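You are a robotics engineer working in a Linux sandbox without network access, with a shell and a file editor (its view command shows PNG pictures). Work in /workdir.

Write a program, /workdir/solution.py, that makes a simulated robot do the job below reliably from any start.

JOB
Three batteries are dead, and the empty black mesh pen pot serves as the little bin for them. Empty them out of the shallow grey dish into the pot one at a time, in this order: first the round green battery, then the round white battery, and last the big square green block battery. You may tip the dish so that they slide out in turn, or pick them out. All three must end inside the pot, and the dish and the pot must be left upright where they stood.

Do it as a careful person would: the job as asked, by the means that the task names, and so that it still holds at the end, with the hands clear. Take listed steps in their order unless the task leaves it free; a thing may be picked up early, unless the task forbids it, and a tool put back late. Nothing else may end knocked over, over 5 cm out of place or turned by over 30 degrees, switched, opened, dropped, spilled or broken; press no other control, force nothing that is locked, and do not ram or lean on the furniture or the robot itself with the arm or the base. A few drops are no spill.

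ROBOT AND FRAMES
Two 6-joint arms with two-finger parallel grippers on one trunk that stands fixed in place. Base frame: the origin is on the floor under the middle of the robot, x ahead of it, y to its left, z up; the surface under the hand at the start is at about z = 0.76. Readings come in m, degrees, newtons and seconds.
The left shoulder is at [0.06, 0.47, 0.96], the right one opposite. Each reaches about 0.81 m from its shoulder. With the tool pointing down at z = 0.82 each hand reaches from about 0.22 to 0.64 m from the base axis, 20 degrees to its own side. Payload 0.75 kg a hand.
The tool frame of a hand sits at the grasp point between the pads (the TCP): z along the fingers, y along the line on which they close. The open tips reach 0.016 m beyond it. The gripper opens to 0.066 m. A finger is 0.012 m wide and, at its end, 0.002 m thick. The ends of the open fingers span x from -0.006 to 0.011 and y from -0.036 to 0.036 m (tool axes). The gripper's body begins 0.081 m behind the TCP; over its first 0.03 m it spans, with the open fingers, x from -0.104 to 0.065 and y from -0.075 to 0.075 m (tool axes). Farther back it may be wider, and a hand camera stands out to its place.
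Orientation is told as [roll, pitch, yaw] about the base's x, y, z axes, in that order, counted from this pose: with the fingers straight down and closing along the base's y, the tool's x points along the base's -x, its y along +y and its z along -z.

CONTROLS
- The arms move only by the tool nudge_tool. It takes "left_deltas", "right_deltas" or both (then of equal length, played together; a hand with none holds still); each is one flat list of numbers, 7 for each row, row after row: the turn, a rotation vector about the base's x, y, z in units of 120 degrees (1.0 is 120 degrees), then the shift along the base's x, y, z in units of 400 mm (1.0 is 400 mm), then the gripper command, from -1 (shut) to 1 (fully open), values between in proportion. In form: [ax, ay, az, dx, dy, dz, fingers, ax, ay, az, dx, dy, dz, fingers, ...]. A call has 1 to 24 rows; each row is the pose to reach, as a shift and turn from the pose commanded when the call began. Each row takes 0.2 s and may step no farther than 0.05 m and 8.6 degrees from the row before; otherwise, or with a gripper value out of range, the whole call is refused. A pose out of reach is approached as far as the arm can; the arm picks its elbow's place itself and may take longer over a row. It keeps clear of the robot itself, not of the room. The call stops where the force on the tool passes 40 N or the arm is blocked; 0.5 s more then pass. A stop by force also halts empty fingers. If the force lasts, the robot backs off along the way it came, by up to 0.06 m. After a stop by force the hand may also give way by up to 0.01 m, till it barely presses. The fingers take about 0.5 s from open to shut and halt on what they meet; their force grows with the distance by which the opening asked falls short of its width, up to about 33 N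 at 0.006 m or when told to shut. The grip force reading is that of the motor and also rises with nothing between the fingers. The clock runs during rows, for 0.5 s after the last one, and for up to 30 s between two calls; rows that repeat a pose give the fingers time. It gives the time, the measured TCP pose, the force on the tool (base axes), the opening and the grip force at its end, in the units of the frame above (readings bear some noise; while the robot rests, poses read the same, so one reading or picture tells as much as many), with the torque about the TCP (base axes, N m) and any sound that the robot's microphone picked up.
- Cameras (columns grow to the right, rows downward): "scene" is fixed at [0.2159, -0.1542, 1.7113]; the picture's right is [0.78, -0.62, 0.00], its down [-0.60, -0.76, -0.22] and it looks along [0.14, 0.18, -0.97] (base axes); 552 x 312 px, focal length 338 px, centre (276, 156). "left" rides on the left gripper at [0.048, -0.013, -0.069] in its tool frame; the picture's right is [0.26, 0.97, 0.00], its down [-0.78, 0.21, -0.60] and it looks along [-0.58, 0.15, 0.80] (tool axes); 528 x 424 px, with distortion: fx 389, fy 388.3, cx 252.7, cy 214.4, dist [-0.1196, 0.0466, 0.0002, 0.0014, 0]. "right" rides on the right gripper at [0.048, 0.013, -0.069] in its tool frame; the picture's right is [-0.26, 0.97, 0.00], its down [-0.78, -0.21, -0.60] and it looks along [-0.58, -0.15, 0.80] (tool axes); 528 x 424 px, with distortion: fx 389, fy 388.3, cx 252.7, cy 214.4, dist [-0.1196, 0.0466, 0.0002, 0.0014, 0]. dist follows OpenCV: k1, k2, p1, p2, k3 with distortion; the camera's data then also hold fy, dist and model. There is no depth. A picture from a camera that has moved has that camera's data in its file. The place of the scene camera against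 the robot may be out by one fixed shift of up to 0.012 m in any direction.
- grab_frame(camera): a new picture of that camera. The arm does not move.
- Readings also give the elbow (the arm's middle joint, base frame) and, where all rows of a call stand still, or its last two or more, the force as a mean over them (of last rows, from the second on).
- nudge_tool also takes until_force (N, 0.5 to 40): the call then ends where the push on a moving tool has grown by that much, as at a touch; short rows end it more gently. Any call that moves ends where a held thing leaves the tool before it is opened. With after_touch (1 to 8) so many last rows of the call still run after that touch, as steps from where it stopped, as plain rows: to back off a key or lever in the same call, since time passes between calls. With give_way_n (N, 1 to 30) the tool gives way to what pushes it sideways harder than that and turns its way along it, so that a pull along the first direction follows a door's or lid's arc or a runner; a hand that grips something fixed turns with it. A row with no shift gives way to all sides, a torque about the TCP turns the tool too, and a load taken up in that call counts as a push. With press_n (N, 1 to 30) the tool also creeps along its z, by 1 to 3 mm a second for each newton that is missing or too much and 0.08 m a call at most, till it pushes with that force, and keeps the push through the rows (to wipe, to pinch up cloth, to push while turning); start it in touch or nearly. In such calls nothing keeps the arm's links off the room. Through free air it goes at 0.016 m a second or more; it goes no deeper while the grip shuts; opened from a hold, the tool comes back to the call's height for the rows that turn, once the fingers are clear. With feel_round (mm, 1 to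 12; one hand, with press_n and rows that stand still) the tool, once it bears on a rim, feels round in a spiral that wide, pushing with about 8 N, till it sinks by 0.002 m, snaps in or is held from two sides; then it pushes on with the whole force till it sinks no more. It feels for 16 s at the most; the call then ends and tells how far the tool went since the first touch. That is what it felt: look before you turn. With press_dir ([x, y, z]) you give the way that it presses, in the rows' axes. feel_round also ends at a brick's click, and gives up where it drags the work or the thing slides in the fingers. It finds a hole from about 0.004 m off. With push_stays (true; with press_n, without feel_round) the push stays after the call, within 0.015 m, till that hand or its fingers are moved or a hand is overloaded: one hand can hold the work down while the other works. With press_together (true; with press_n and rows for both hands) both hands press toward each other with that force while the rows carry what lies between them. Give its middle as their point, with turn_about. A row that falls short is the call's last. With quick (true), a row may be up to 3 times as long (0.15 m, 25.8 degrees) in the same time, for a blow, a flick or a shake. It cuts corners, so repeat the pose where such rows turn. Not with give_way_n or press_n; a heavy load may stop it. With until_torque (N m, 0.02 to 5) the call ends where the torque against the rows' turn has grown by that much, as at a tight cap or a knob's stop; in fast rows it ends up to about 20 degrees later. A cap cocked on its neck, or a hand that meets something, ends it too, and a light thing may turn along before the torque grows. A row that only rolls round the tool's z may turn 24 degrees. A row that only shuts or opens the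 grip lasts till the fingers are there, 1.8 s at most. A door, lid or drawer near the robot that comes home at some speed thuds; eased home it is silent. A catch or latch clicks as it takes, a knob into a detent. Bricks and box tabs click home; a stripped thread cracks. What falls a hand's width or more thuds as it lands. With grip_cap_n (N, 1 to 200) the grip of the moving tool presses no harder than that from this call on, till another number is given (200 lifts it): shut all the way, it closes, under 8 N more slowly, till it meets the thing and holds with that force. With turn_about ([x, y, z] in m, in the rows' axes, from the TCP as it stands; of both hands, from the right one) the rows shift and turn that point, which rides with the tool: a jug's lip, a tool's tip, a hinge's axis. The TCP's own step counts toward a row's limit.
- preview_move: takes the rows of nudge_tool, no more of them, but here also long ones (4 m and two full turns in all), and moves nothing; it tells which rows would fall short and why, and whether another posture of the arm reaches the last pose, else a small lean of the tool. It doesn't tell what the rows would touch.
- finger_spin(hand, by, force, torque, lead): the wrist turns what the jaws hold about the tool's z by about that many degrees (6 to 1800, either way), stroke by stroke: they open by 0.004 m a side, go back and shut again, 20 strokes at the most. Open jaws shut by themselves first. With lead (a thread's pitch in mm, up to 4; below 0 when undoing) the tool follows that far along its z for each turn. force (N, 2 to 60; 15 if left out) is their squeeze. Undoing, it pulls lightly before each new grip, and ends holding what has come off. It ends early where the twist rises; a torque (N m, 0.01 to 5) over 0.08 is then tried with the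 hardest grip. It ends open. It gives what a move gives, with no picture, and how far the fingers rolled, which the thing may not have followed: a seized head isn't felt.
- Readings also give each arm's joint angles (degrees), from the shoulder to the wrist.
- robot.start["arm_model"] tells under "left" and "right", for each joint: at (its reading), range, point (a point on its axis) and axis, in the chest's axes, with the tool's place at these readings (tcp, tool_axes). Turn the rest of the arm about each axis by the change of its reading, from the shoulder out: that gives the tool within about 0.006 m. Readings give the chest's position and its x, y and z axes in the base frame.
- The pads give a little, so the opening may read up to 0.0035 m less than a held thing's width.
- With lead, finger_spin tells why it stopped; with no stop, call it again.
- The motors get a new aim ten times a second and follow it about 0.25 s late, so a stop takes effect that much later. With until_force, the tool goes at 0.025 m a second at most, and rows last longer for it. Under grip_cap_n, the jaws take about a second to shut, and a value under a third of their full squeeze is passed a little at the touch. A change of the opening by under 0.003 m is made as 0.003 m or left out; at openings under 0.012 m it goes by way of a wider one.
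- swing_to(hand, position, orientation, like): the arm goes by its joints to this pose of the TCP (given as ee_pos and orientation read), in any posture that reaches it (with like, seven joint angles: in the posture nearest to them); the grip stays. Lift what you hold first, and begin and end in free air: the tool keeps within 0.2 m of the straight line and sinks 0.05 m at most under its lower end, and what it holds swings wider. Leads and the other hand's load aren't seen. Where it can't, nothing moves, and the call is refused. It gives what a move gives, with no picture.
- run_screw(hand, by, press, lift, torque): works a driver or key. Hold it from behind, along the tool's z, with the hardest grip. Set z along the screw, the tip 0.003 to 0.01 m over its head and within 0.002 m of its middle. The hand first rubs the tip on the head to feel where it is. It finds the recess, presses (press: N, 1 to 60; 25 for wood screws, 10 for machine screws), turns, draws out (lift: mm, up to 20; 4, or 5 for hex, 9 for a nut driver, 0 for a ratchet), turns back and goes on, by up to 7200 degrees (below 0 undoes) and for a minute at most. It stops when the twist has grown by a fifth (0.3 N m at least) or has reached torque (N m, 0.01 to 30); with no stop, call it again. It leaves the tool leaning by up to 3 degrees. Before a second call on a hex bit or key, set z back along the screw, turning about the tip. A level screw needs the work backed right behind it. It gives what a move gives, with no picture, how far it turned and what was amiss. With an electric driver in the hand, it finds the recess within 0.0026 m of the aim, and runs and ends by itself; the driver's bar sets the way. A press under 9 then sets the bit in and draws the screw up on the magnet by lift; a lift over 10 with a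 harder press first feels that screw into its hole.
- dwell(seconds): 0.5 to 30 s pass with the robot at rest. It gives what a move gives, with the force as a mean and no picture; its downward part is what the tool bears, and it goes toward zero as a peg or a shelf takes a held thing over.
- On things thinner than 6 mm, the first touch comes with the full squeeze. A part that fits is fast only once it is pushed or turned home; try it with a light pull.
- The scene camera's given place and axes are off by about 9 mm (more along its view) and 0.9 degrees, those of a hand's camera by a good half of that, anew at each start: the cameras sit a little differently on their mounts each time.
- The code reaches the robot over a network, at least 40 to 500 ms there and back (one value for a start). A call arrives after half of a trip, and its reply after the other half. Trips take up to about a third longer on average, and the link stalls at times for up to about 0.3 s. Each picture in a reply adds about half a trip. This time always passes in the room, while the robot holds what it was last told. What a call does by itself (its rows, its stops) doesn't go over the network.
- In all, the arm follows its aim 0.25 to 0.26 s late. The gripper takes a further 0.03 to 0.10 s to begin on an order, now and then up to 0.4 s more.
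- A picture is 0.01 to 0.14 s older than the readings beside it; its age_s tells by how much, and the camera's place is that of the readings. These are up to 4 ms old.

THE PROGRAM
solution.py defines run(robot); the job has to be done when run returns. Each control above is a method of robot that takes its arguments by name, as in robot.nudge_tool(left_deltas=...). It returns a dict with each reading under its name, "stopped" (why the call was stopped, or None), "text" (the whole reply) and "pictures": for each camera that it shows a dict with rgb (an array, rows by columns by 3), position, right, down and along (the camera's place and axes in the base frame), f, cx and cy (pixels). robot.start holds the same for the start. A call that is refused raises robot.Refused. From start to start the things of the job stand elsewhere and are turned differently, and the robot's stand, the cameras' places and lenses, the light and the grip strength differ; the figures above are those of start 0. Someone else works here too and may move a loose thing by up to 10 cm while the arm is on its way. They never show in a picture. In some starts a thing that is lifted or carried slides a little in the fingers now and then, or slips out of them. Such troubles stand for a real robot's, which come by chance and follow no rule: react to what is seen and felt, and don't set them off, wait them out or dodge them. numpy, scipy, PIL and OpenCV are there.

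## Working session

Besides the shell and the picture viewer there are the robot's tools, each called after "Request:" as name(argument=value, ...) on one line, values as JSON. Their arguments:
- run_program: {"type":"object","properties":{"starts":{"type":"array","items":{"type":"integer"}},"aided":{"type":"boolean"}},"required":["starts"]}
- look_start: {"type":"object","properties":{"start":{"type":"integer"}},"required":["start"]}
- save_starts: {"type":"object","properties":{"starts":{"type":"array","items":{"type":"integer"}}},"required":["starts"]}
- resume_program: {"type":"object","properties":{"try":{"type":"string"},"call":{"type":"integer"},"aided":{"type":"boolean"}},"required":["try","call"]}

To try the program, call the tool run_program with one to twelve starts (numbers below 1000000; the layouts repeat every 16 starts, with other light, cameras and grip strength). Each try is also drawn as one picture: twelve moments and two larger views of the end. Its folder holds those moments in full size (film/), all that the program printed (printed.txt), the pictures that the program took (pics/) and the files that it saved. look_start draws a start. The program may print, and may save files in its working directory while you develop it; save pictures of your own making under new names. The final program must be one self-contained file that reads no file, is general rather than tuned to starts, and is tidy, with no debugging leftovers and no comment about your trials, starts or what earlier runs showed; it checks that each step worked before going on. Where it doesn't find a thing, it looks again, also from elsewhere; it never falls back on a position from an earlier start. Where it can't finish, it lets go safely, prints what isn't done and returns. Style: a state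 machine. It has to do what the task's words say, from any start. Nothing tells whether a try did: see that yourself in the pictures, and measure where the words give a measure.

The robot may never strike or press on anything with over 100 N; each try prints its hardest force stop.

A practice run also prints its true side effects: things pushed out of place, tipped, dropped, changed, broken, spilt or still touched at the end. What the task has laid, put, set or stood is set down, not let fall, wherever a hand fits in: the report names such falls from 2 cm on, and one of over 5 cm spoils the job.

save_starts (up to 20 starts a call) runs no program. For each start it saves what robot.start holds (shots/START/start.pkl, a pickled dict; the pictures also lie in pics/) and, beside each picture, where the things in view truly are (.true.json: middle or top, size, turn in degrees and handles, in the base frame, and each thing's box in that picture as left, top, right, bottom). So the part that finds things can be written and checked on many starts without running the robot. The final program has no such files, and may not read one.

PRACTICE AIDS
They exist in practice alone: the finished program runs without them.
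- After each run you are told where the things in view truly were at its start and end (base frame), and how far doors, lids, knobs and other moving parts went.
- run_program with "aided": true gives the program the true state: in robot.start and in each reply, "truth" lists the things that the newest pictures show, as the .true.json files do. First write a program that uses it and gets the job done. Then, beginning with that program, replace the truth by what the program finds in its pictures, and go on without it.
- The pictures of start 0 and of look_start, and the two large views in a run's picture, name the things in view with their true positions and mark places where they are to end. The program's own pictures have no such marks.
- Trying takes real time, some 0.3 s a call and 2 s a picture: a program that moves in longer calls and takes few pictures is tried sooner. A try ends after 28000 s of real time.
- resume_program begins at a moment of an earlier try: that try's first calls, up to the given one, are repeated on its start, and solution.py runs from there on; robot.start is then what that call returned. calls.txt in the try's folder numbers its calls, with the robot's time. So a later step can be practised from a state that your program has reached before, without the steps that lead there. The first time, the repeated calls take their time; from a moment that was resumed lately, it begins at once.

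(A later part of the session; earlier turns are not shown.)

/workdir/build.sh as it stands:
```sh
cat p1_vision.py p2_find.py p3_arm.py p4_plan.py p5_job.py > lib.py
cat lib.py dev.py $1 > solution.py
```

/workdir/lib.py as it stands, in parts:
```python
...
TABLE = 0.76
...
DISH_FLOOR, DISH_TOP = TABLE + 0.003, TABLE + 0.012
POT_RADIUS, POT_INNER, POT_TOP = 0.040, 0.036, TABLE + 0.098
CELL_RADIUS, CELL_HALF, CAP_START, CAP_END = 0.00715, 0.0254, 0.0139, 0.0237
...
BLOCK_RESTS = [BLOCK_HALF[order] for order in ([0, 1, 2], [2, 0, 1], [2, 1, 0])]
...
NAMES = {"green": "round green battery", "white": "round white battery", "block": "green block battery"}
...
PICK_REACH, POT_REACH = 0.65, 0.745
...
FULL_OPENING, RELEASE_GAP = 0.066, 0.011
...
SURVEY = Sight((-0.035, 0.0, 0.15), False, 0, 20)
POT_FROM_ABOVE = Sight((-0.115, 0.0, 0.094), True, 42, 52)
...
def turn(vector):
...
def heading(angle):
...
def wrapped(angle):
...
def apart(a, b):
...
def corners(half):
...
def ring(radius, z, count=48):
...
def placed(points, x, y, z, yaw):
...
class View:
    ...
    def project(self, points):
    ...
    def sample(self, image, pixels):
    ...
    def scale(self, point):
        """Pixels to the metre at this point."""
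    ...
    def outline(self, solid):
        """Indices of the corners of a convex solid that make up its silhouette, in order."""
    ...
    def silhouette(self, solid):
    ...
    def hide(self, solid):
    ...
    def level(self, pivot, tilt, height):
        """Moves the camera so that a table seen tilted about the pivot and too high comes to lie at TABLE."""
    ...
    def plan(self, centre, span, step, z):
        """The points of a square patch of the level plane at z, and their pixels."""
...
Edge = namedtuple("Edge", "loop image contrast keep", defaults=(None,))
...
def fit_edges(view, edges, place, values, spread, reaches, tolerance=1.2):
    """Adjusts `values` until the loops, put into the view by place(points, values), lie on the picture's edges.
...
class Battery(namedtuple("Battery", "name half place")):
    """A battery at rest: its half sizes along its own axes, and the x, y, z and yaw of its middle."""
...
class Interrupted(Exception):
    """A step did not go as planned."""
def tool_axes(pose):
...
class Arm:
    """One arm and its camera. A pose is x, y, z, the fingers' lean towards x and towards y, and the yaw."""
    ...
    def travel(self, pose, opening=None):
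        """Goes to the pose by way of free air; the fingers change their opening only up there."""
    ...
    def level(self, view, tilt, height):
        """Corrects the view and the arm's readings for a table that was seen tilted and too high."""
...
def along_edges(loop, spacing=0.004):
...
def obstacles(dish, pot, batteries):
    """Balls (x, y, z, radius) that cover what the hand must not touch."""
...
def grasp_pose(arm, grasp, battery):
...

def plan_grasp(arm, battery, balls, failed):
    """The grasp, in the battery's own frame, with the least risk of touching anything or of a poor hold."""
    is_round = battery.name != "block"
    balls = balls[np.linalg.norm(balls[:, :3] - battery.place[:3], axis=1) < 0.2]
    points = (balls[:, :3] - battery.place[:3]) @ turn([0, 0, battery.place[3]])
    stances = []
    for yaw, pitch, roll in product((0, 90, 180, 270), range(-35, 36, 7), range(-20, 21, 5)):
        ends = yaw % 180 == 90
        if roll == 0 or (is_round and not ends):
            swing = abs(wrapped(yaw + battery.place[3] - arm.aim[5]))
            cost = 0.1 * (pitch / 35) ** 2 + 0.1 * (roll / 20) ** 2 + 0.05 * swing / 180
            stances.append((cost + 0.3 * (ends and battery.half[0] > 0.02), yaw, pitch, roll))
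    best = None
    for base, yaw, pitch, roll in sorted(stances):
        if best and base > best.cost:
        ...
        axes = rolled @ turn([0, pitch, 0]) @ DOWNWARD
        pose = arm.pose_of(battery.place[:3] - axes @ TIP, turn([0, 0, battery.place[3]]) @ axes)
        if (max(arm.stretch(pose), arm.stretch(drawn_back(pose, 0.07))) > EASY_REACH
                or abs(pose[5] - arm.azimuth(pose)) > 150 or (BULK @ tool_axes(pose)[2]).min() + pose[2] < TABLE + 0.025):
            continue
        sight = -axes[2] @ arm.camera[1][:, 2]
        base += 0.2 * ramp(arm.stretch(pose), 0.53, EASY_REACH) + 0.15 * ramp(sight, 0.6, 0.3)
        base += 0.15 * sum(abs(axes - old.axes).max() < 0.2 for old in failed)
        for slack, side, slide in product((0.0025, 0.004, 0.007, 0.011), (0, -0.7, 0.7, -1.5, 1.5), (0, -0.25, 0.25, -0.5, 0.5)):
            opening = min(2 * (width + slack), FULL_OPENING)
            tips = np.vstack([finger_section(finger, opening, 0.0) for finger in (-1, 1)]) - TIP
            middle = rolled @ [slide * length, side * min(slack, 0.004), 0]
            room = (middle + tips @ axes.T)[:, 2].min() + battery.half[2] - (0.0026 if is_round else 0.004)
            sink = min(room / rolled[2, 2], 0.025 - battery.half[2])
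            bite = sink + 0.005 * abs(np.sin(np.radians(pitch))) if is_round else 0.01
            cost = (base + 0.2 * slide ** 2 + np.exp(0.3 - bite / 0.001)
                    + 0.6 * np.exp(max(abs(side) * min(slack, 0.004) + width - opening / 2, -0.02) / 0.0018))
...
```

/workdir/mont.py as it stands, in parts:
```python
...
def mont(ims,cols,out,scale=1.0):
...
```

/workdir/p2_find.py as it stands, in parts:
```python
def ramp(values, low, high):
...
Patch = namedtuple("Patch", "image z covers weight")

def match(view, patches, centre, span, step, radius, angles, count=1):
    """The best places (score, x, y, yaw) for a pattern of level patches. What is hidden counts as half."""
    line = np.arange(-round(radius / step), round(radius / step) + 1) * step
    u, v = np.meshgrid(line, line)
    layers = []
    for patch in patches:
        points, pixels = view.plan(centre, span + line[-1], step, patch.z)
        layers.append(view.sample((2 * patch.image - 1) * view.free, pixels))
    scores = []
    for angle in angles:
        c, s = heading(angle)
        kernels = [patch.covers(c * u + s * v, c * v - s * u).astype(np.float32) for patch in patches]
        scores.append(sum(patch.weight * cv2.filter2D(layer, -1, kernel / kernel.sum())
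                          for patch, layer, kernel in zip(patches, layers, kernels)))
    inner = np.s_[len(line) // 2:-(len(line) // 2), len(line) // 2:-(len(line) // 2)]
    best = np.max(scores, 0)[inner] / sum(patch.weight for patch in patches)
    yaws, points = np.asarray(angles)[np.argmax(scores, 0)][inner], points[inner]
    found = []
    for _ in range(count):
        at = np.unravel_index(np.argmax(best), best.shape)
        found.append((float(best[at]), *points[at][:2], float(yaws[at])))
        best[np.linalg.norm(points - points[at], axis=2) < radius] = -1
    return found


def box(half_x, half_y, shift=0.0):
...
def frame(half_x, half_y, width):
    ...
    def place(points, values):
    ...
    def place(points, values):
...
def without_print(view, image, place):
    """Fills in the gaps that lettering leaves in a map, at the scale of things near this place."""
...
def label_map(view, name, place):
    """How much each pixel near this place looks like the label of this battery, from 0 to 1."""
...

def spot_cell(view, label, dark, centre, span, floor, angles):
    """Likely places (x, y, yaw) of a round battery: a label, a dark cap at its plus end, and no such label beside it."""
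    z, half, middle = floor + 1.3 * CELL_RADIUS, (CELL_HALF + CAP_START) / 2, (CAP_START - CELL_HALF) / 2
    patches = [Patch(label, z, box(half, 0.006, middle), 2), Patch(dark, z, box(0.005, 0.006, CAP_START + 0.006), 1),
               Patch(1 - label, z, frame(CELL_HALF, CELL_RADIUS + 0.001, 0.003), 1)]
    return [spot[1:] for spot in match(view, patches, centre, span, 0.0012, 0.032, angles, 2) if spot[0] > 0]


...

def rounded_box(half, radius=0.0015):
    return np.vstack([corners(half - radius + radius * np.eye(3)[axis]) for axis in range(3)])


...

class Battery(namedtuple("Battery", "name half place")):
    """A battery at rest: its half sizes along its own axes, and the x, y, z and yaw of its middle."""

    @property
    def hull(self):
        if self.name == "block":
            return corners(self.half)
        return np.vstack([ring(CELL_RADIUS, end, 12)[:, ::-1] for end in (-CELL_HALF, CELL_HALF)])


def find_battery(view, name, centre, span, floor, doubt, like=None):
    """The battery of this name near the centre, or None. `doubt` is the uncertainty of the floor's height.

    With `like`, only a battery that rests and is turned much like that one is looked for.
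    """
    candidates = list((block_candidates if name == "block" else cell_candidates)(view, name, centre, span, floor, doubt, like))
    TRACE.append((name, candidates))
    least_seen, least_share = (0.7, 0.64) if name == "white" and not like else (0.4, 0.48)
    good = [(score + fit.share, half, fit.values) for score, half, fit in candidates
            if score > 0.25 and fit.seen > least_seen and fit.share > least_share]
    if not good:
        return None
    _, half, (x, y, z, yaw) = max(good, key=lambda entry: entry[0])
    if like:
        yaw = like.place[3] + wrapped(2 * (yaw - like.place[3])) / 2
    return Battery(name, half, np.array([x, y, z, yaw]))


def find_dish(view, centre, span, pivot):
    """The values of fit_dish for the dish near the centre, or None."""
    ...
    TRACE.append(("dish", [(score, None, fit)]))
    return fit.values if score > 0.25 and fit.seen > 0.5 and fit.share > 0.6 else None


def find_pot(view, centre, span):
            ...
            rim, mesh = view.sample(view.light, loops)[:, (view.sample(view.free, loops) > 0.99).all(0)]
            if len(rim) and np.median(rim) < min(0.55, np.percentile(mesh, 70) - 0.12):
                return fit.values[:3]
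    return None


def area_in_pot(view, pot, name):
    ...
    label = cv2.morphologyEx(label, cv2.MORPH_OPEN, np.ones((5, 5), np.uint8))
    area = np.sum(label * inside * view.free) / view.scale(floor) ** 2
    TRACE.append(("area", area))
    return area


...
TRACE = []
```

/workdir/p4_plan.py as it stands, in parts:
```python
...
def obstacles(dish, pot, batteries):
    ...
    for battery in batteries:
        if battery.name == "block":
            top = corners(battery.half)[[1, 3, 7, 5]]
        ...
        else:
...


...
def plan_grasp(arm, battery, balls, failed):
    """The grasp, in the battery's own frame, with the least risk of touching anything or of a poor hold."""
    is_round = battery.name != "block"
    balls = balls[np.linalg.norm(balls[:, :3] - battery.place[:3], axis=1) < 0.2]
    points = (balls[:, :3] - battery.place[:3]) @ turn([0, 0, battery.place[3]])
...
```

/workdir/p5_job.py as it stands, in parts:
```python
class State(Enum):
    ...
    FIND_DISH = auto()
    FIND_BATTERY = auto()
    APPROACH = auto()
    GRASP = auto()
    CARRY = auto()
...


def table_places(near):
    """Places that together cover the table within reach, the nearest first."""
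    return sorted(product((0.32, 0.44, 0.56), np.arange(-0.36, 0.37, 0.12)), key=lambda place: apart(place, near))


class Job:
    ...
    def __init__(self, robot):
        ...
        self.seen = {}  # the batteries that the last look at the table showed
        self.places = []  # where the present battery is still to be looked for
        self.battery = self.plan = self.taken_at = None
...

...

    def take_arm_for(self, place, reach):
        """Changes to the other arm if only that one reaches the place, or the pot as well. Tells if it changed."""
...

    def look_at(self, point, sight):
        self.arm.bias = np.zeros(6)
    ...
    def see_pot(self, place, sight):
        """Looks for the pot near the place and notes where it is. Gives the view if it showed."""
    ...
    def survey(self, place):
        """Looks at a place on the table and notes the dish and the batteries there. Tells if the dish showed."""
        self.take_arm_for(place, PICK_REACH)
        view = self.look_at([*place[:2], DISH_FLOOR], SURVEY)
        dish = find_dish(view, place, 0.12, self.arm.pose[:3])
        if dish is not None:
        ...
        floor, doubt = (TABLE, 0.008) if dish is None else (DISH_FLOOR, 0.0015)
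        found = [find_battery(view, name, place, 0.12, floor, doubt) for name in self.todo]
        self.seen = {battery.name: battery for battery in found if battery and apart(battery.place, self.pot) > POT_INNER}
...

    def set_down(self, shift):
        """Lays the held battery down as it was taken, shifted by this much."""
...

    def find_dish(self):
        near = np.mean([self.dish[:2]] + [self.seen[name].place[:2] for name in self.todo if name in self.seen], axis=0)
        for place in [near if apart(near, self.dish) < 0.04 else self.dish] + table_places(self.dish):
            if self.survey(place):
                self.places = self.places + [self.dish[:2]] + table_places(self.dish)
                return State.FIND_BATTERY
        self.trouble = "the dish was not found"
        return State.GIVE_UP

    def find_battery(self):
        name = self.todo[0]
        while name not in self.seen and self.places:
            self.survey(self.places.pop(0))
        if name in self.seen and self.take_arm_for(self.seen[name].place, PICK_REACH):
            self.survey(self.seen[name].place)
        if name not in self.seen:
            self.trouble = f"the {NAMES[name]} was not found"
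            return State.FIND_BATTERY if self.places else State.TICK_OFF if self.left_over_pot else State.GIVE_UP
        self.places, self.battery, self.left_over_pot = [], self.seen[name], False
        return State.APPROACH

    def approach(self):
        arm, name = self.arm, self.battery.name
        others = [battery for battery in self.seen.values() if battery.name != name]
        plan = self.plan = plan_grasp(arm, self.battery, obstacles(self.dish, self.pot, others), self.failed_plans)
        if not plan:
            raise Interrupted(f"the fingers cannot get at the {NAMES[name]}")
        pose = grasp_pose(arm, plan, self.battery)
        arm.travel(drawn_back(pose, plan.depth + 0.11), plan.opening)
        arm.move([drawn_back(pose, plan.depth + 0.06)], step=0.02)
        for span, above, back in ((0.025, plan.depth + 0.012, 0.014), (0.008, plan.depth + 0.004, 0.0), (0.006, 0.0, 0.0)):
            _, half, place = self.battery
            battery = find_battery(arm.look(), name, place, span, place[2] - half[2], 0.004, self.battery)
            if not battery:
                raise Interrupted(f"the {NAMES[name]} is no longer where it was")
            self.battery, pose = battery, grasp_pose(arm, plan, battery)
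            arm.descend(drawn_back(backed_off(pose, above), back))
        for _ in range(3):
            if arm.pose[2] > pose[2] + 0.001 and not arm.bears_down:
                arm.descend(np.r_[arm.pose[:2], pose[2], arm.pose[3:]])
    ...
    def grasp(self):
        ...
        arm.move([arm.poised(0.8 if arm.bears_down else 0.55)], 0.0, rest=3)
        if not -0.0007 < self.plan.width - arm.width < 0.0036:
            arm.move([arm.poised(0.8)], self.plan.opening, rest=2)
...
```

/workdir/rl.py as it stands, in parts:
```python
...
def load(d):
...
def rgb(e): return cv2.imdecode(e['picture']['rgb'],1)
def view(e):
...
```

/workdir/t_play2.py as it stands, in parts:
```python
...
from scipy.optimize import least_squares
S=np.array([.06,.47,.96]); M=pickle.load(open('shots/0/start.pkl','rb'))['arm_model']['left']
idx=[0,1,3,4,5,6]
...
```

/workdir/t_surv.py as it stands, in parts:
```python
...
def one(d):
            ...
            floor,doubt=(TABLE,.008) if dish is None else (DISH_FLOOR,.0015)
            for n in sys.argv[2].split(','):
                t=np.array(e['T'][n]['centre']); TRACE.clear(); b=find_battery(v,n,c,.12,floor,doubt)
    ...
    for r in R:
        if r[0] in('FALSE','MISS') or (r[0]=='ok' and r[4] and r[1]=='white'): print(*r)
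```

```bash
cd /workdir; sed -i 's/fit.seen > 0.5 and fit.share > 0.6 else None/fit.seen > 0.5 and fit.share > 0.72 else None/; s/np.percentile(mesh, 70) - 0.12/np.percentile(mesh, 88) - 0.15/' p2_find.py; sh build.sh; sed -i 's/Pool(8)/Pool(2)/' t_surv.py; time python3 t_surv.py 'runs/011*,runs/012*' white; python3 - <<'E'
from rl import *
from mont import mont
ims=[]
for a in '012_start145:64 012_start145:80 012_start145:90 012_start150:66 012_start147:87 012_start147:83 011_start147:89 011_start144:79'.split():
    g,call=a.split(':'); L,_=load('runs/'+g); e={e['call']:e for k,e in L if k=='picture'}[int(call)]
    v=view(e); c=v.project(np.array([e['T']['white']['centre']]))[0]
    ims.append(cv2.resize(cv2.getRectSubPix(rgb(e)[...,::-1].copy(),(160,160),tuple(map(float,c))),(400,400),interpolation=cv2.INTER_CUBIC))
mont(ims,4,'viz/a.png',1)
E
```

```text
Counter({('white', 'none'): 203, ('white', 'ok'): 55, ('white', 'MISS'): 8})
ok white 144 57 table white 0.50/1.00/0.94 [439.9  39. ] [438.  37.]
ok white 144 61 table white 0.50/0.78/0.71 [436.4  39.2] [438.  37.]
ok white 144 69 table white 0.50/1.00/0.98 [444.5  46. ] [438.  37.]
ok white 144 101 table white 0.50/0.93/0.66 [436.7  38.5] [438.  37.]
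ok white 144 109 table white 0.50/1.00/1.00 [444.7  46.4] [438.  37.]
ok white 145 121 table white 0.33/1.00/0.94 [ 345.  -360.5] [ 343. -356.]
ok white 146 92 table white 0.50/1.00/0.76 [410.9 -82.7] [404. -78.]
ok white 146 96 table white 0.50/1.00/0.81 [408.9 -83.9] [404. -78.]
ok white 146 109 table white 0.50/0.91/0.91 [411.7 -80.4] [404. -78.]
ok white 146 118 table white 0.50/1.00/0.75 [407.8 -80.6] [404. -78.]
ok white 147 78 table white 0.50/0.74/0.65 [464.4 -44.7] [462. -42.]
ok white 147 87 table white 0.50/1.00/0.88 [459.3 -42.9] [462. -42.]
ok white 147 89 table white 0.50/1.00/0.84 [459.3 -41.3] [462. -42.]
ok white 147 91 table white 0.50/1.00/0.92 [459.7 -43.7] [462. -42.]
ok white 144 71 table white 0.50/1.00/0.85 [443.9  50.4] [441.  49.]
MISS white 145 64 table white 0.50/1.00/0.59 None [511.  12.]
MISS white 145 80 table white 0.50/1.00/0.41 None [511.  12.]
ok white 145 90 table white 0.50/0.95/0.94 [509.4  18.4] [511.  12.]
ok white 146 68 table white 0.50/1.00/0.90 [383.2 -65.1] [384. -60.]
ok white 146 78 table white 0.50/1.00/0.91 [390.5 -65.4] [384. -60.]
MISS white 147 81  white 0.50/1.00/0.41 None [430. -47.]
MISS white 147 87  white 0.50/1.00/0.29 None [430. -47.]
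MISS white 147 94  white 0.50/1.00/0.26 None [430. -47.]
MISS white 147 102  white 0.50/0.71/0.33 None [430. -47.]
MISS white 147 107  white 0.50/1.00/0.35 None [430. -47.]
MISS white 147 118  white 0.50/1.00/0.21 None [430. -47.]
ok white 150 66 table white 0.50/1.00/0.93 [303.3 134.8] [307. 137.]
real	1m30.026s
user	2m38.686s
sys	0m1.008s
```

View /workdir/viz/a.png

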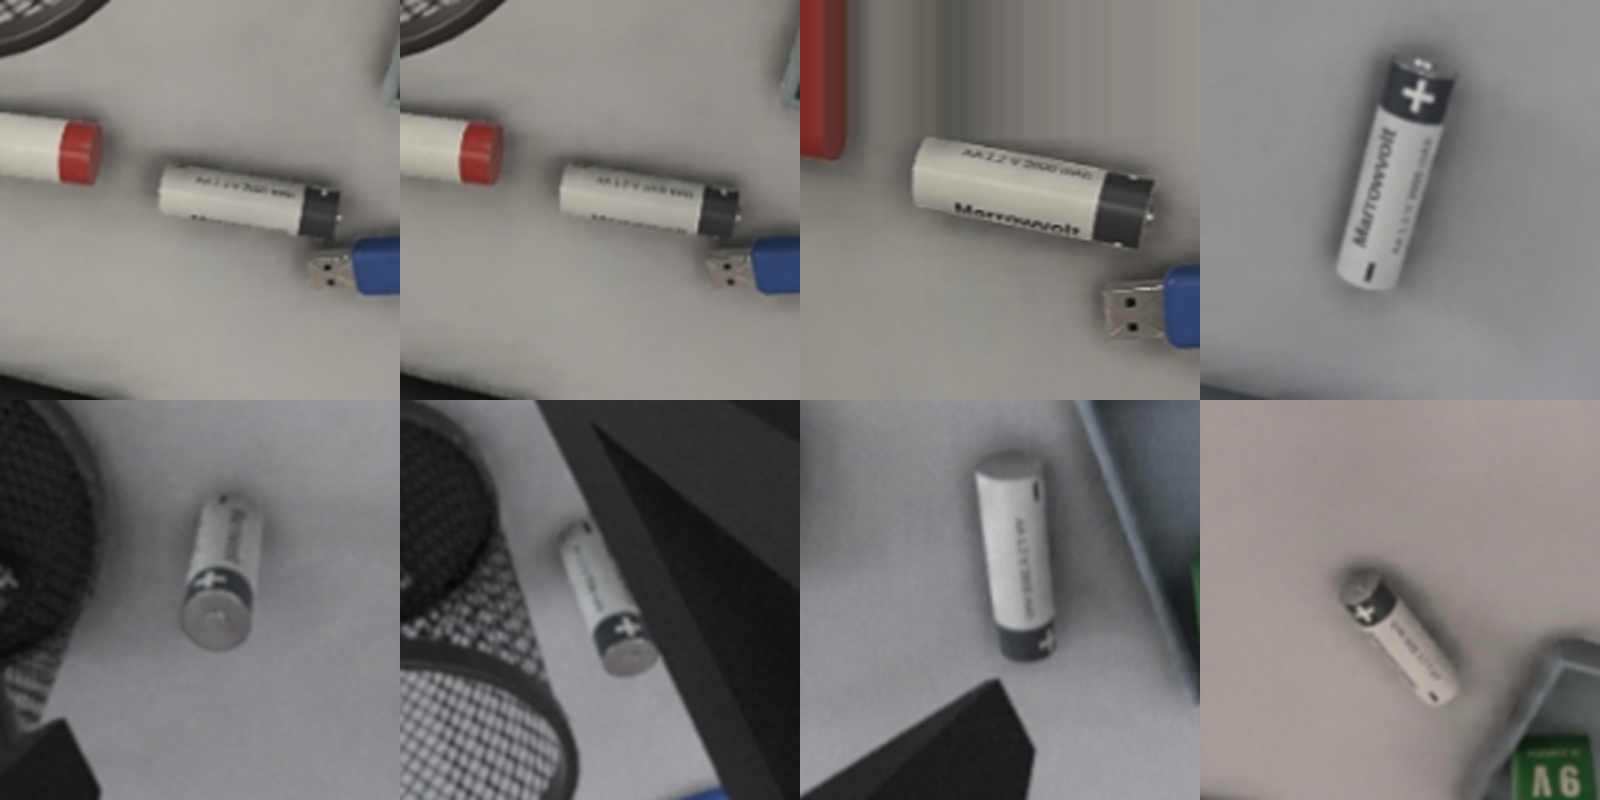

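```bash
cd /workdir; mkdir -p bak2; cp p?_*.py bak2/; python3 - <<'E'
import re
s=open('p2_find.py').read()
a=s.index('def spot_cell('); b=s.index('def rounded_box(')
new='''def spot_lying_cell(view, label, dark, centre, span, floor, like):
    """Likely x, y, z and yaw of a lying round battery: a label, a dark cap at its plus end, and no label beside it."""
    z, half, middle = floor + 1.3 * CELL_RADIUS, (CELL_HALF + CAP_START) / 2, (CAP_START - CELL_HALF) / 2
    patches = [Patch(label, z, box(half, 0.006, middle), 2), Patch(dark, z, box(0.005, 0.006, CAP_START + 0.006), 1),
               Patch(1 - label, z, frame(CELL_HALF, CELL_RADIUS + 0.001, 0.003), 1)]
    angles = like.place[3] + np.array([-8, 0, 8, 172, 180, 188]) if like else np.arange(0, 360, 10)
    spots = [spot[1:] for spot in match(view, patches, centre, span, 0.0012, 0.032, angles, 2) if spot[0] > 0]
    spots += [like.place[[0, 1, 3]]] if like else []
    for (x, y, yaw), flipped, shift in product(spots, (False, True), (-0.004, 0.0, 0.004)):
        yield [*([x, y] + (shift + 2 * flipped * middle) * heading(yaw)), floor + CELL_RADIUS, yaw + 180 * flipped]


def spot_standing_cell(view, label, dark, centre, span, floor, axis):
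    """The likely x, y, z and yaw of a round battery that stands with its plus end pointing along the axis."""
    def vote(image, heights, bearings, radius):
        offsets = [np.dstack([*radius * heading(facing.T + bearing).swapaxes(1, 2), 0 * facing]) + height * axis
                   for height, bearing in product(heights, bearings)]
        return view.sample((2 * image - 1) * view.free, view.project(points + offsets)).mean(0)

    points = view.plan(centre, span, 0.002, floor + CELL_HALF)[0]
    facing = np.degrees(np.arctan2(view.position[1] - points[..., 1], view.position[0] - points[..., 0]))
    heights = np.linspace(-0.02, 0.01, 4)
    score = (vote(label, heights, (-35, 0, 35), CELL_RADIUS) + vote(dark, (0.016, 0.021), (-45, 0, 45), CELL_RADIUS)
             - vote(label, heights, (-90, 90), 1.4 * CELL_RADIUS))
    yield [*points[np.unravel_index(np.argmax(score), score.shape)], 0.0]


def fit_battery(view, edges, start, doubt, tolerance):
    return fit_edges(view, edges, lambda points, values: placed(points, *values), start, [0.004, 0.004, doubt, 6],
                     (8, 5, 3, 2, 2), max(1.2, tolerance * view.scale(start[:3])))


def cell_candidates(view, name, centre, span, floor, doubt, like):
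    """Ways (score, half sizes, fit) to lay a round battery's label and cap on the picture's edges."""
    def sleeve(start, end, values, spread=87):
        eye = (view.position - values[:3]) @ turn([0, 0, values[3]]) @ rest
        arc = CELL_RADIUS * heading(np.degrees(np.arctan2(eye[2], eye[1])) + np.linspace(-spread, spread, 13)).T
        return np.vstack([np.c_[np.full(13, start), arc], np.c_[np.full(13, end), arc[::-1]]]) @ rest.T

    def edges(values):
        return [Edge(sleeve(-CELL_HALF, CAP_START, values), tint, 0.03 if name == "green" else 0.02),
                Edge(sleeve(CAP_START, CAP_END, values), shade, 0.02, lambda points: points @ rest[:, 0] > CAP_START + 0.001)]

    def cover(image, start, end, values):
        inside = view.silhouette(placed(sleeve(start, end, values, 50), *values)) * view.free
        return np.sum(image * inside) / max(inside.sum(), 1)

    label = label_map(view, name, centre)
    tint = without_print(view, 4 * view.chroma if name == "green" else view.light - 2 * view.blue, centre)
    shade = without_print(view, -view.light, centre)
    dark = without_print(view, ramp(view.light, 0.55, 0.38) * ramp(abs(view.green), 0.25, 0.12), centre)
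    for pitch in (0, -90, 90):
        rest = turn([0, pitch, 0])
        if like and like.rolls != (pitch == 0):
            continue
        spots = (spot_standing_cell(view, label, dark, centre, span, floor, rest[:, 0]) if pitch else
                 spot_lying_cell(view, label, dark, centre, span, floor, like))
        for spot in spots:
            fit = fit_battery(view, edges, spot, doubt, 0.0004)
            score = min(cover(label, -0.018, 0.006, fit.values), 0.5)
            score = score if like else min(score, cover(dark, 0.016, 0.022, fit.values))
            yield score, abs(rest) @ [CELL_HALF, CELL_RADIUS, CELL_RADIUS], fit


'''
s=s[:a]+new+s[b:]
s=s.replace('''    @property
    def hull(self):
        if self.name == "block":
            return corners(self.half)
''','''    @property
    def rolls(self):
        return self.name != "block" and self.half[0] > self.half[2]

    @property
    def hull(self):
        if not self.rolls:
            return corners(self.half)
''')
s=s.replace('''        offsets = [np.dstack([*radius * heading(facing.T + bearing).swapaxes(1, 2), 0 * facing]) + height * axis
''','''        offsets = [np.dstack([*radius * heading(facing + bearing), 0 * facing]) + height * axis
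''')
open('p2_find.py','w').write(s)
s=open('p4_plan.py').read()
s=s.replace('if battery.name == "block":','if not battery.rolls:').replace('    is_round = battery.name != "block"\n','').replace('is_round','battery.rolls')
open('p4_plan.py','w').write(s)
E
sh build.sh; cat > t_stand.py <<'E'
from rl import *
from multiprocessing import Pool
def one(d):
    L,D=load(d); out=[]
    for k,e in L:
        if k=='picture' and 'pose' in e and e['state']['name'].upper() in('FIND_DISH','FIND_BATTERY'):
            v=view(e); c=e['pose'][:3]+tool_axes(e['pose'])@SURVEY.point; c=c[:2]
            dish=find_dish(v,c,.12,e['pose'][:3])
            if dish is not None: v.level(e['pose'][:3],dish[3:5],dish[5])
            floor,doubt=(TABLE,.008) if dish is None else (DISH_FLOOR,.0015)
            for n in ('green','white'):
                t=np.array(e['T'][n]['centre']); TRACE.clear(); b=find_battery(v,n,c,.12,floor,doubt)
                for s,h,f in TRACE[0][1]:
                    if h[2]>.02 and (s>.2 or apart(f.values,t)<.02): out.append((bool(apart(f.values,t)<.02),bool(t[2]>.783),round(float(f.share),2),round(float(f.seen),2),round(float(s),2),n,d[5:8]+d[-3:],e['call'],round(apart(f.values,t)*1e3),b is not None and bool(b.rolls),round(apart(f.values,e['T']['pot']['centre'])*1e3)))
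    return out
if __name__=='__main__':
    R=sum(Pool(2).map(one,sorted(sum((glob.glob(g) for g in sys.argv[1].split(',')),[]))),[])
    print('standing'); [print(r) for r in R if r[0] and r[1]]
    print('false'); [print(r) for r in sorted([r for r in R if not(r[0] and r[1]) and r[4]>.25 and r[3]>.4],key=lambda r:-r[2])[:16]]
E
time python3 t_stand.py 'runs/011*,runs/012*'
```

```text
standing
(True, True, 0.73, 1.0, 0.43, 'white', '012147', 87, 4, False, 68)
(True, True, 0.57, 1.0, 0.5, 'white', '012147', 102, 12, False, 69)
false
(False, False, 0.47, 1.0, 0.5, 'white', '011145', 64, 340, False, 52)
(False, False, 0.44, 1.0, 0.5, 'white', '012145', 64, 88, False, 52)
(False, False, 0.44, 1.0, 0.5, 'white', '012146', 68, 146, True, 188)
(False, False, 0.43, 0.67, 0.5, 'white', '011146', 131, 77, False, 103)
(True, False, 0.42, 0.57, 0.5, 'green', '012145', 71, 4, True, 6)
(False, False, 0.41, 0.85, 0.5, 'white', '011146', 131, 88, False, 49)
(False, False, 0.4, 1.0, 0.5, 'white', '011145', 82, 340, False, 52)
(True, False, 0.4, 1.0, 0.44, 'white', '011147', 8, 12, True, 174)
(True, False, 0.4, 1.0, 0.5, 'white', '012146', 8, 14, True, 175)
(False, False, 0.39, 0.47, 0.5, 'white', '011146', 109, 139, True, 46)
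(True, False, 0.39, 1.0, 0.5, 'green', '012146', 78, 7, True, 13)
(False, False, 0.38, 1.0, 0.5, 'white', '011144', 132, 190, False, 44)
(False, False, 0.38, 1.0, 0.5, 'white', '011145', 84, 749, False, 448)
(True, False, 0.38, 1.0, 0.5, 'white', '011146', 27, 8, True, 181)
(False, False, 0.38, 0.59, 0.5, 'white', '011146', 111, 250, False, 287)
(True, False, 0.38, 1.0, 0.5, 'green', '012146', 8, 12, True, 207)
real	2m20.058s
user	4m27.448s
sys	0m3.362s
```

```bash
cd /workdir; python3 - <<'E'
from rl import *
from mont import mont
L,_=load('runs/012_start147'); P={e['call']:e for k,e in L if k=='picture'}; ims=[]
for call in (81,87,94,102,107,118):
    e=P[call]; v=view(e); c=(e['pose'][:3]+tool_axes(e['pose'])@SURVEY.point)[:2]; t=np.array(e['T']['white']['centre'])
    dish=find_dish(v,c,.12,e['pose'][:3])
    if dish is not None: v.level(e['pose'][:3],dish[3:5],dish[5])
    floor,doubt=(TABLE,.008) if dish is None else (DISH_FLOOR,.0015)
    TRACE.clear(); find_battery(v,'white',c,.12,floor,doubt); wide=[(round(s,2),round(f.share,2),round(apart(f.values,t)*1e3)) for s,h,f in TRACE[0][1] if h[2]>.02]
    TRACE.clear(); find_battery(v,'white',t,.02,floor,doubt); near=[x for x in TRACE[0][1] if x[1][2]>.02]
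    print(call,(t[:2]-c)*1e3,np.array(wide).tolist(),np.array([(s,f.share,apart(f.values,t)*1e3) for s,h,f in near]).round(2).tolist())
    px=v.project(t[None])[0]; crop=lambda im: cv2.resize(cv2.getRectSubPix(im,(130,130),tuple(map(float,px))),(260,260),interpolation=cv2.INTER_CUBIC)
    im=crop(rgb(e)[...,::-1].copy()); f=near[0][2]; solid=np.vstack([ring(CELL_RADIUS,z) for z in(-CELL_HALF,CELL_HALF)])+f.values[:3]
    cv2.polylines(im,[((v.project(solid[v.outline(solid)])-px+65)*2).round().astype(np.int32)],True,(0,0,255))
    dark=without_print(v, ramp(v.light, 0.55, 0.38) * ramp(abs(v.green), 0.25, 0.12), t)
    ims.append(np.vstack([im,crop((np.dstack([dark,label_map(v,'white',t),0*dark])*255).astype(np.uint8))]))
cv2.imwrite('viz/a.png',np.hstack(ims))
E
```

```text
81 [-9.5 73. ] [[0.0, 0.23, 78.0], [0.3799999952316284, 0.21, 108.0]] [[0.5, 0.25, 17.2], [0.39, 0.3, 20.49]]
87 [-10.2 -48.2] [[0.4300000071525574, 0.73, 4.0], [0.5, 0.21, 101.0]] [[0.44, 0.73, 4.09], [0.28, 0.31, 15.67]]
94 [-11. -48.] [[0.009999999776482582, 0.0, 56.0], [0.5, 0.29, 105.0]] [[0.43, 0.67, 2.86], [0.5, 0.64, 20.0]]
102 [108.4 -47. ] [[0.5, 0.57, 12.0], [0.0, 0.0, 164.0]] [[0.5, 0.57, 12.0], [0.08, 0.27, 11.75]]
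107 [-10.4  72.1] [[0.5, 0.18, 91.0], [0.05999999865889549, 0.2, 90.0]] [[0.31, 0.55, 8.2], [0.45, 0.18, 12.26]]
118 [108.4  71.8] [[0.029999999329447746, 0.32, 77.0], [0.5, 0.27, 114.0]] [[0.5, 0.57, 8.15], [0.0, 0.0, 24.41]]
```

View /workdir/viz/a.png

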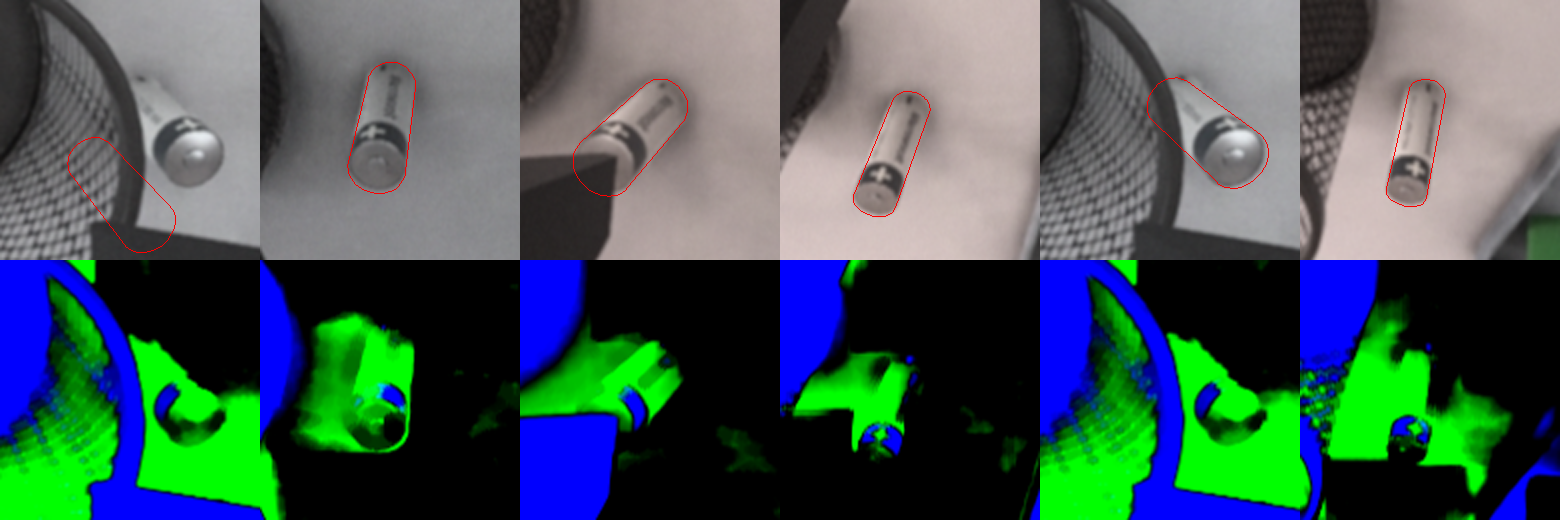

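```bash
cd /workdir; python3 - <<'E'
s=open('p2_find.py').read()
s=s.replace('''def match(view,''','''def peaks(scores, points, spacing, count):
    """Indices of the highest scores on a grid of points, no two of them closer than the spacing."""
    scores = scores.copy()
    for _ in range(count):
        at = np.unravel_index(np.argmax(scores), scores.shape)
        scores[np.linalg.norm(points - points[at], axis=2) < spacing] = -np.inf
        yield at


def match(view,''')
s=s.replace('''    found = []
    for _ in range(count):
        at = np.unravel_index(np.argmax(best), best.shape)
        found.append((float(best[at]), *points[at][:2], float(yaws[at])))
        best[np.linalg.norm(points - points[at], axis=2) < radius] = -1
    return found
''','''    return [(float(best[at]), *points[at][:2], float(yaws[at])) for at in peaks(best, points, radius, count)]
''')
s=s.replace('''    scores = scores.copy()
    for _ in range(count):
        at = np.unravel_index(np.argmax(scores), scores.shape)
        scores[np.linalg.norm(points - points[at], axis=2) < spacing] = -np.inf
        yield at
''','''    scores = scores.copy()
    while count > 0 and scores.max() > -np.inf:
        at = np.unravel_index(np.argmax(scores), scores.shape)
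        scores[np.linalg.norm(points - points[at], axis=2) < spacing] = -np.inf
        count -= 1
        yield at
''')
a=s.index('    heights = np.linspace(-0.02, 0.01, 4)'); b=s.index('def fit_battery(')
s=s[:a]+'''    score = sum(weight * (vote(image, heights, (-45, 0, 45), CELL_RADIUS) - vote(image, heights, (-90, 90), 1.5 * CELL_RADIUS))
                for image, heights, weight in ((label, (-0.02, -0.01, 0.0, 0.01), 1), (dark, (0.016, 0.021), 1.5)))
    return [[*points[at], 0.0] for at in peaks(score, points, 0.006, 4) if score[at] > 0.5]


'''+s[b:]
s=s.replace('"""The likely x, y, z and yaw of a round battery that stands','"""Likely x, y, z and yaw of a round battery that stands')
open('p2_find.py','w').write(s)
E
sh build.sh; time python3 t_stand.py 'runs/011*,runs/012*' | cut -c1-100 | head -32
```

```text
standing
(True, True, 0.73, 1.0, 0.43, 'white', '012147', 87, 4, False, 68)
(True, True, 0.57, 1.0, 0.5, 'white', '012147', 102, 12, False, 69)
false
(False, False, 0.52, 0.75, 0.43, 'white', '012145', 144, 68, False, 67)
(False, False, 0.46, 1.0, 0.5, 'white', '012146', 68, 146, True, 189)
(False, False, 0.46, 0.93, 0.5, 'white', '012146', 78, 88, True, 58)
(False, False, 0.44, 1.0, 0.5, 'white', '012146', 68, 146, True, 188)
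(True, False, 0.44, 1.0, 0.44, 'white', '012147', 8, 12, True, 173)
(False, False, 0.43, 0.67, 0.5, 'white', '011146', 131, 77, False, 103)
(False, False, 0.42, 0.59, 0.48, 'white', '012145', 154, 79, False, 77)
(False, False, 0.41, 0.79, 0.4, 'white', '012145', 154, 68, False, 66)
(True, False, 0.4, 1.0, 0.5, 'white', '012146', 8, 14, True, 175)
(False, False, 0.4, 1.0, 0.5, 'white', '012150', 83, 358, False, 106)
(False, False, 0.39, 1.0, 0.5, 'white', '011144', 126, 222, False, 43)
(False, False, 0.39, 0.78, 0.5, 'white', '011146', 118, 105, True, 73)
(True, False, 0.38, 1.0, 0.5, 'white', '011146', 27, 8, True, 181)
(False, False, 0.38, 0.59, 0.5, 'white', '011146', 111, 249, False, 286)
(True, False, 0.38, 1.0, 0.44, 'white', '011147', 8, 12, True, 174)
(True, False, 0.38, 1.0, 0.5, 'white', '012145', 8, 13, True, 159)
real	2m31.768s
user	4m48.035s
sys	0m3.434s
```

```bash
cd /workdir; python3 - <<'E'
from rl import *
import lib
L,_=load('runs/012_start147'); P={e['call']:e for k,e in L if k=='picture'}
pk=lib.peaks
def spy(scores,points,spacing,count):
    r=list(pk(scores,points,spacing,count))
    if spacing==0.006:
        d=np.hypot(*(points[...,:2]-t[:2]).transpose(2,0,1)); print('  true %.2f'%scores[d<.015].max(),[(round(float(scores[a]),2),int(d[a]*1e3)) for a in r])
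    return r
lib.peaks=spy
for call in (81,87,94,102,107,118):
    e=P[call]; v=view(e); c=(e['pose'][:3]+tool_axes(e['pose'])@SURVEY.point)[:2]; t=np.array(e['T']['white']['centre'])
    dish=find_dish(v,c,.12,e['pose'][:3])
    if dish is not None: v.level(e['pose'][:3],dish[3:5],dish[5])
    floor,doubt=(TABLE,.008) if dish is None else (DISH_FLOOR,.0015)
    print(call); find_battery(v,'white',c,.12,floor,doubt)
E
```

```text
81
  true 1.91 [(3.62, 80), (3.44, 85), (3.27, 71), (3.26, 76)]
  true 2.34 [(3.16, 99), (3.07, 96), (3.04, 105), (2.79, 90)]
87
  true 2.79 [(3.0, 86), (2.8, 81), (2.79, 3), (2.38, 59)]
  true 1.48 [(3.38, 100), (2.59, 95), (2.34, 72), (2.25, 74)]
94
  true 1.91 [(2.3, 64), (2.11, 77), (2.06, 71), (1.99, 77)]
  true 1.06 [(3.09, 104), (2.53, 73), (2.53, 96), (2.32, 100)]
102
  true 2.83 [(2.83, 12), (2.17, 241), (2.15, 236), (2.1, 166)]
  true 1.22 [(2.19, 164), (2.08, 246), (1.95, 158), (1.94, 242)]
107
  true 2.00 [(3.63, 76), (3.63, 81), (3.39, 85), (3.1, 90)]
  true 2.49 [(3.14, 97), (3.04, 100), (2.9, 94), (2.9, 104)]
118
  true 1.95 [(2.35, 107), (2.25, 194), (2.22, 191), (2.2, 44)]
  true 0.46 [(2.21, 195), (2.09, 175), (2.0, 188), (1.92, 192)]
```

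```bash
cd /workdir; sed -i "s/^            for n in sys.argv\[2\].split(','):/            if len(sys.argv)>3: v.hide(np.vstack([ring(POT_RADIUS,z) for z in (TABLE,POT_TOP)])+[*e['state']['pot'][:2],0])\n&/" t_surv.py; sed -i "s/if r\[0\] in('FALSE','MISS') or (r\[0\]=='ok' and r\[4\] and r\[1\]=='white')/if r[0] in('FALSE','MISS')/" t_surv.py; time python3 t_surv.py 'runs/011*,runs/012*' white,green,block hide
```

```text
Counter({('green', 'none'): 243, ('white', 'none'): 205, ('block', 'none'): 157, ('block', 'ok'): 108, ('white', 'ok'): 56, ('green', 'ok'): 23, ('white', 'MISS'): 5, ('block', 'FALSE'): 1})
FALSE block 144 69  block 0.44/0.51/0.75 [504.  120.6] [475. 102.]
MISS white 145 64 table white 0.50/1.00/0.59 None [511.  12.]
MISS white 145 80 table white 0.50/1.00/0.41 None [511.  12.]
MISS white 147 94  white 0.50/1.00/0.31 None [430. -47.]
MISS white 147 102  white 0.50/1.00/0.57 None [430. -47.]
MISS white 147 118  white 0.00/0.48/0.00 None [430. -47.]
real	2m32.093s
user	4m50.195s
sys	0m3.171s
```

```bash
cd /workdir; cat > t_near.py <<'E'
from rl import *
import lib,time,inspect
from multiprocessing import Pool
class R: pass
r=R(); r.start=pickle.load(open('shots/0/start.pkl','rb'))
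arms=[Arm(r,s) for s in('left','right')]
for a in arms: a.aim=a.home
src=inspect.getsource(lib.plan_grasp)
ns=dict(vars(lib)); exec(src.replace('range(-35, 36, 7)','range(-49, 50, 7)').replace('(0, -0.25, 0.25, -0.5, 0.5)','(0, -0.25, 0.25, -0.5, 0.5, -0.7, 0.7)'),ns); wide=ns['plan_grasp']
def one(i):
    g=np.random.default_rng(i); pot=np.array([g.uniform(.33,.42),g.uniform(-.16,-.05),POT_TOP]); dish=np.array([.45,pot[1]+.2,90.])
    name,half=[('green',np.array([CELL_HALF,CELL_RADIUS,CELL_RADIUS])),('block',BLOCK_RESTS[2])][i%2]
    yaw=g.uniform(0,180); b=g.uniform(-20,200); gap=g.uniform(0,.02)
    for d in np.arange(.04,.1,.001):
        bat=Battery(name,half,np.r_[pot[:2]+d*heading(b),TABLE+half[2],yaw])
        if np.min(np.hypot(*(placed(along_edges(corners(half)[[1,3,7,5]]),*bat.place)-pot)[:,:2].T))>.04+gap: break
    balls=obstacles(dish,pot,[]); t=time.time()
    c=[f(a,bat,balls,[]) for f in(plan_grasp,wide) for a in arms]
    return [i%2,gap*1e3,b]+[x.cost if x else 99 for x in c]+[time.time()-t]
if __name__=='__main__':
    A=np.array(Pool(2).map(one,range(80))); np.set_printoptions(precision=2)
    for k in (0,1):
        B=A[A[:,0]==k]
        for th in (1.5,5,20): print(k,th,'left',(B[:,3]<th).mean(),'either',(B[:,3:5].min(1)<th).mean(),'wide left',(B[:,5]<th).mean(),'wide either',(B[:,5:7].min(1)<th).mean())
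    print(A[A[:,5:7].min(1)>5]); print(A[:,-1].max())
E
time python3 t_near.py
```

```text
0 1.5 left 0.7 either 1.0 wide left 0.7 wide either 1.0
0 5 left 0.7 either 1.0 wide left 0.7 wide either 1.0
0 20 left 0.725 either 1.0 wide left 0.725 wide either 1.0
1 1.5 left 0.55 either 0.75 wide left 0.625 wide either 0.775
1 5 left 0.55 either 0.75 wide left 0.65 wide either 0.775
1 20 left 0.6 either 0.775 wide left 0.7 wide either 0.825
[[  1.     6.    29.55  99.    99.    99.    99.     0.15]
 [  1.     1.54  37.52  99.    99.    99.    99.     0.16]
 [  1.    11.43 -10.14  99.    99.    99.    99.     0.33]
 [  1.     0.04  60.97  16.48  16.46   5.23   5.24   0.47]
 [  1.    19.34   2.82  99.    99.    99.    99.     0.35]
 [  1.    15.72  28.98  99.    99.    99.    99.     0.1 ]
 [  1.     9.85  30.62  99.    99.    99.    99.     0.13]
 [  1.     7.88  54.87  99.    99.    99.    99.     0.37]
 [  1.     6.37  53.58  99.    99.     6.79  99.     0.22]]
2.8222880363464355
real	0m36.039s
user	1m7.082s
sys	0m0.128s
```

```bash
cd /workdir; python3 - <<'E'
s=open('p2_find.py').read()
s=s.replace('''class Battery(namedtuple("Battery", "name half place")):
    """A battery at rest: its half sizes along its own axes, and the x, y, z and yaw of its middle."""
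''','''class Battery(namedtuple("Battery", "name half place plain", defaults=(True,))):
    """A battery at rest: its half sizes, the x, y, z and yaw of its middle, and whether it was seen plainly."""
''')
a=s.index('    least_seen, least_share ='); b=s.index('def find_dish(')
s=s[:a]+'''    good = [(fit.seen > 0.7 and fit.share > 0.64, score + fit.share, half, fit.values) for score, half, fit in candidates
            if score > 0.25 and fit.seen > 0.4 and fit.share > 0.48]
    if not good:
        return None
    plain, _, half, (x, y, z, yaw) = max(good, key=lambda entry: entry[1] + 0.3 * (entry[0] and not like))
    if like:
        yaw = like.place[3] + wrapped(2 * (yaw - like.place[3])) / 2
    return Battery(name, half, np.array([x, y, z, yaw]), plain)


'''+s[b:]
s=s.replace('''    area = np.sum(label * inside * view.free) / view.scale(floor) ** 2
    TRACE.append(("area", area))
    return area
''','''    TRACE.append(("area", np.sum(label * inside * view.free) / view.scale(floor) ** 2))
    return np.sum(label * inside * view.free) / view.scale(floor) ** 2
''')
open('p2_find.py','w').write(s)

s=open('p5_job.py').read()
s=s.replace("    FIND_BATTERY = auto()\n","    FIND_BATTERY = auto()\n    PLAN_GRASP = auto()\n")
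s=s.replace('''    """Places that together cover the table within reach, the nearest first."""
    return sorted(product((0.32, 0.44, 0.56), np.arange(-0.36, 0.37, 0.12)), key=lambda place: apart(place, near))
''','''    """Places that cover the table within reach, the nearest first, and then the places between them."""
    grids = product((0.32, 0.44, 0.56), np.linspace(-0.36, 0.36, 7)), product((0.38, 0.5), np.linspace(-0.3, 0.3, 6))
    return [place for grid in grids for place in sorted(grid, key=lambda place: apart(place, near))]
''')
s=s.replace('''        self.places = []  # where''','''        self.glimpse = None  # where that look showed the present battery, but not plainly
        self.places = []  # where''')
a=s.index('    def take_arm_for('); b=s.index('    def look_at(')
s=s[:a]+'''    def take_arm(self, arm):
        """Parks the working arm if another is to take over. Tells if it did."""
        if arm is self.arm or self.arm.load is not None:
            return False
        self.arm.travel(self.arm.home, FULL_OPENING)
        self.arm = arm
        return True

    def take_arm_for(self, place, reach):
        """Changes to the other arm if the place is out of reach and that one is nearer."""
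        self.take_arm(min(self.arms, key=lambda arm: max(apart(arm.shoulder, place), reach) - 0.02 * (arm is self.arm)))

'''+s[b:]
s=s.replace('''        self.take_arm_for(place, PICK_REACH)
        view = self.look_at([*place[:2], DISH_FLOOR], SURVEY)
''','''        view = self.look_at([*place[:2], DISH_FLOOR], SURVEY)
''')
a=s.index('        found = [find_battery(view, name, place, 0.12'); b=s.index('    def set_down(')
s=s[:a]+'''        view.hide(np.vstack([ring(POT_RADIUS, z) for z in (TABLE, POT_TOP)]) + [*self.pot[:2], 0])
        found = [find_battery(view, name, place, 0.12, floor, doubt) for name in self.todo]
        self.seen = {battery.name: battery for battery in found if battery and (battery.plain or battery.name != "white")}
        self.glimpse = found[0].place if found[0] and not found[0].plain else None
        return dish is not None

    def grasp_with(self, arm):
        battery = self.seen[self.todo[0]]
        others = [other for other in self.seen.values() if other is not battery]
        return plan_grasp(arm, battery, obstacles(self.dish, self.pot, others), self.failed_plans)

    def effort(self, arm):
        """The cost of fetching the present battery with this arm."""
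        plan = self.grasp_with(arm)
        return plan.cost + (arm is not self.arm) + 3 * (apart(arm.shoulder, self.pot) > POT_REACH) if plan else np.inf

'''+s[b:]
a=s.index('    def find_dish(self):'); b=s.index('        pose = grasp_pose(arm, plan, self.battery)')
s=s[:a]+'''    def find_dish(self):
        near = np.mean([self.dish[:2]] + [self.seen[name].place[:2] for name in self.todo if name in self.seen], axis=0)
        for place in [near if apart(near, self.dish) < 0.04 else self.dish] + table_places(self.dish):
            self.take_arm_for(place, PICK_REACH)
            if self.survey(place):
                self.places.append(self.dish[:2])
                self.places += table_places(self.places[0])
                return State.FIND_BATTERY
        self.trouble = "the dish was not found"
        return State.GIVE_UP

    def find_battery(self):
        name = self.todo[0]
        if self.glimpse is not None:
            self.survey(self.glimpse)
        if name in self.seen:
            self.places, self.left_over_pot = [], False
            return State.PLAN_GRASP
        if self.places:
            self.take_arm_for(self.places[0], PICK_REACH)
            self.survey(self.places.pop(0))
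            return State.FIND_BATTERY
        self.trouble = f"the {NAMES[name]} was not found"
        return State.TICK_OFF if self.left_over_pot else State.GIVE_UP

    def plan_grasp(self):
        name = self.todo[0]
        if self.take_arm(min(self.arms, key=self.effort)):
            self.see_pot(self.pot, POT_FROM_ABOVE)
            self.survey(self.seen[name].place)
        self.battery = self.seen.get(name)
        self.plan = self.battery and self.grasp_with(self.arm)
        if not self.plan:
            raise Interrupted(f"the fingers cannot get at the {NAMES[name]}")
        return State.APPROACH

    def approach(self):
        arm, name, plan = self.arm, self.battery.name, self.plan
'''+s[b:]
s=s.replace("            _, half, place = self.battery\n","            half, place = self.battery.half, self.battery.place\n")
s=s.replace("if not -0.0007 < self.plan.width - arm.width < 0.0036:","if not -0.05 * self.plan.width < self.plan.width - arm.width < 0.0036:")
open('p5_job.py','w').write(s)
E
grep -n "take_arm_for\|see_pot" p5_job.py
```

```text
66:    def take_arm_for(self, place, reach):
75:    def see_pot(self, place, sight):
77:        self.take_arm_for(place, POT_REACH)
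135:            view = self.see_pot(place, POT_AHEAD if holding else POT_FROM_ABOVE)
147:            self.take_arm_for(place, PICK_REACH)
163:            self.take_arm_for(self.places[0], PICK_REACH)
172:            self.see_pot(self.pot, POT_FROM_ABOVE)
238:            view = self.see_pot(self.pot[:2] + shift, POT_FROM_ABOVE)
```

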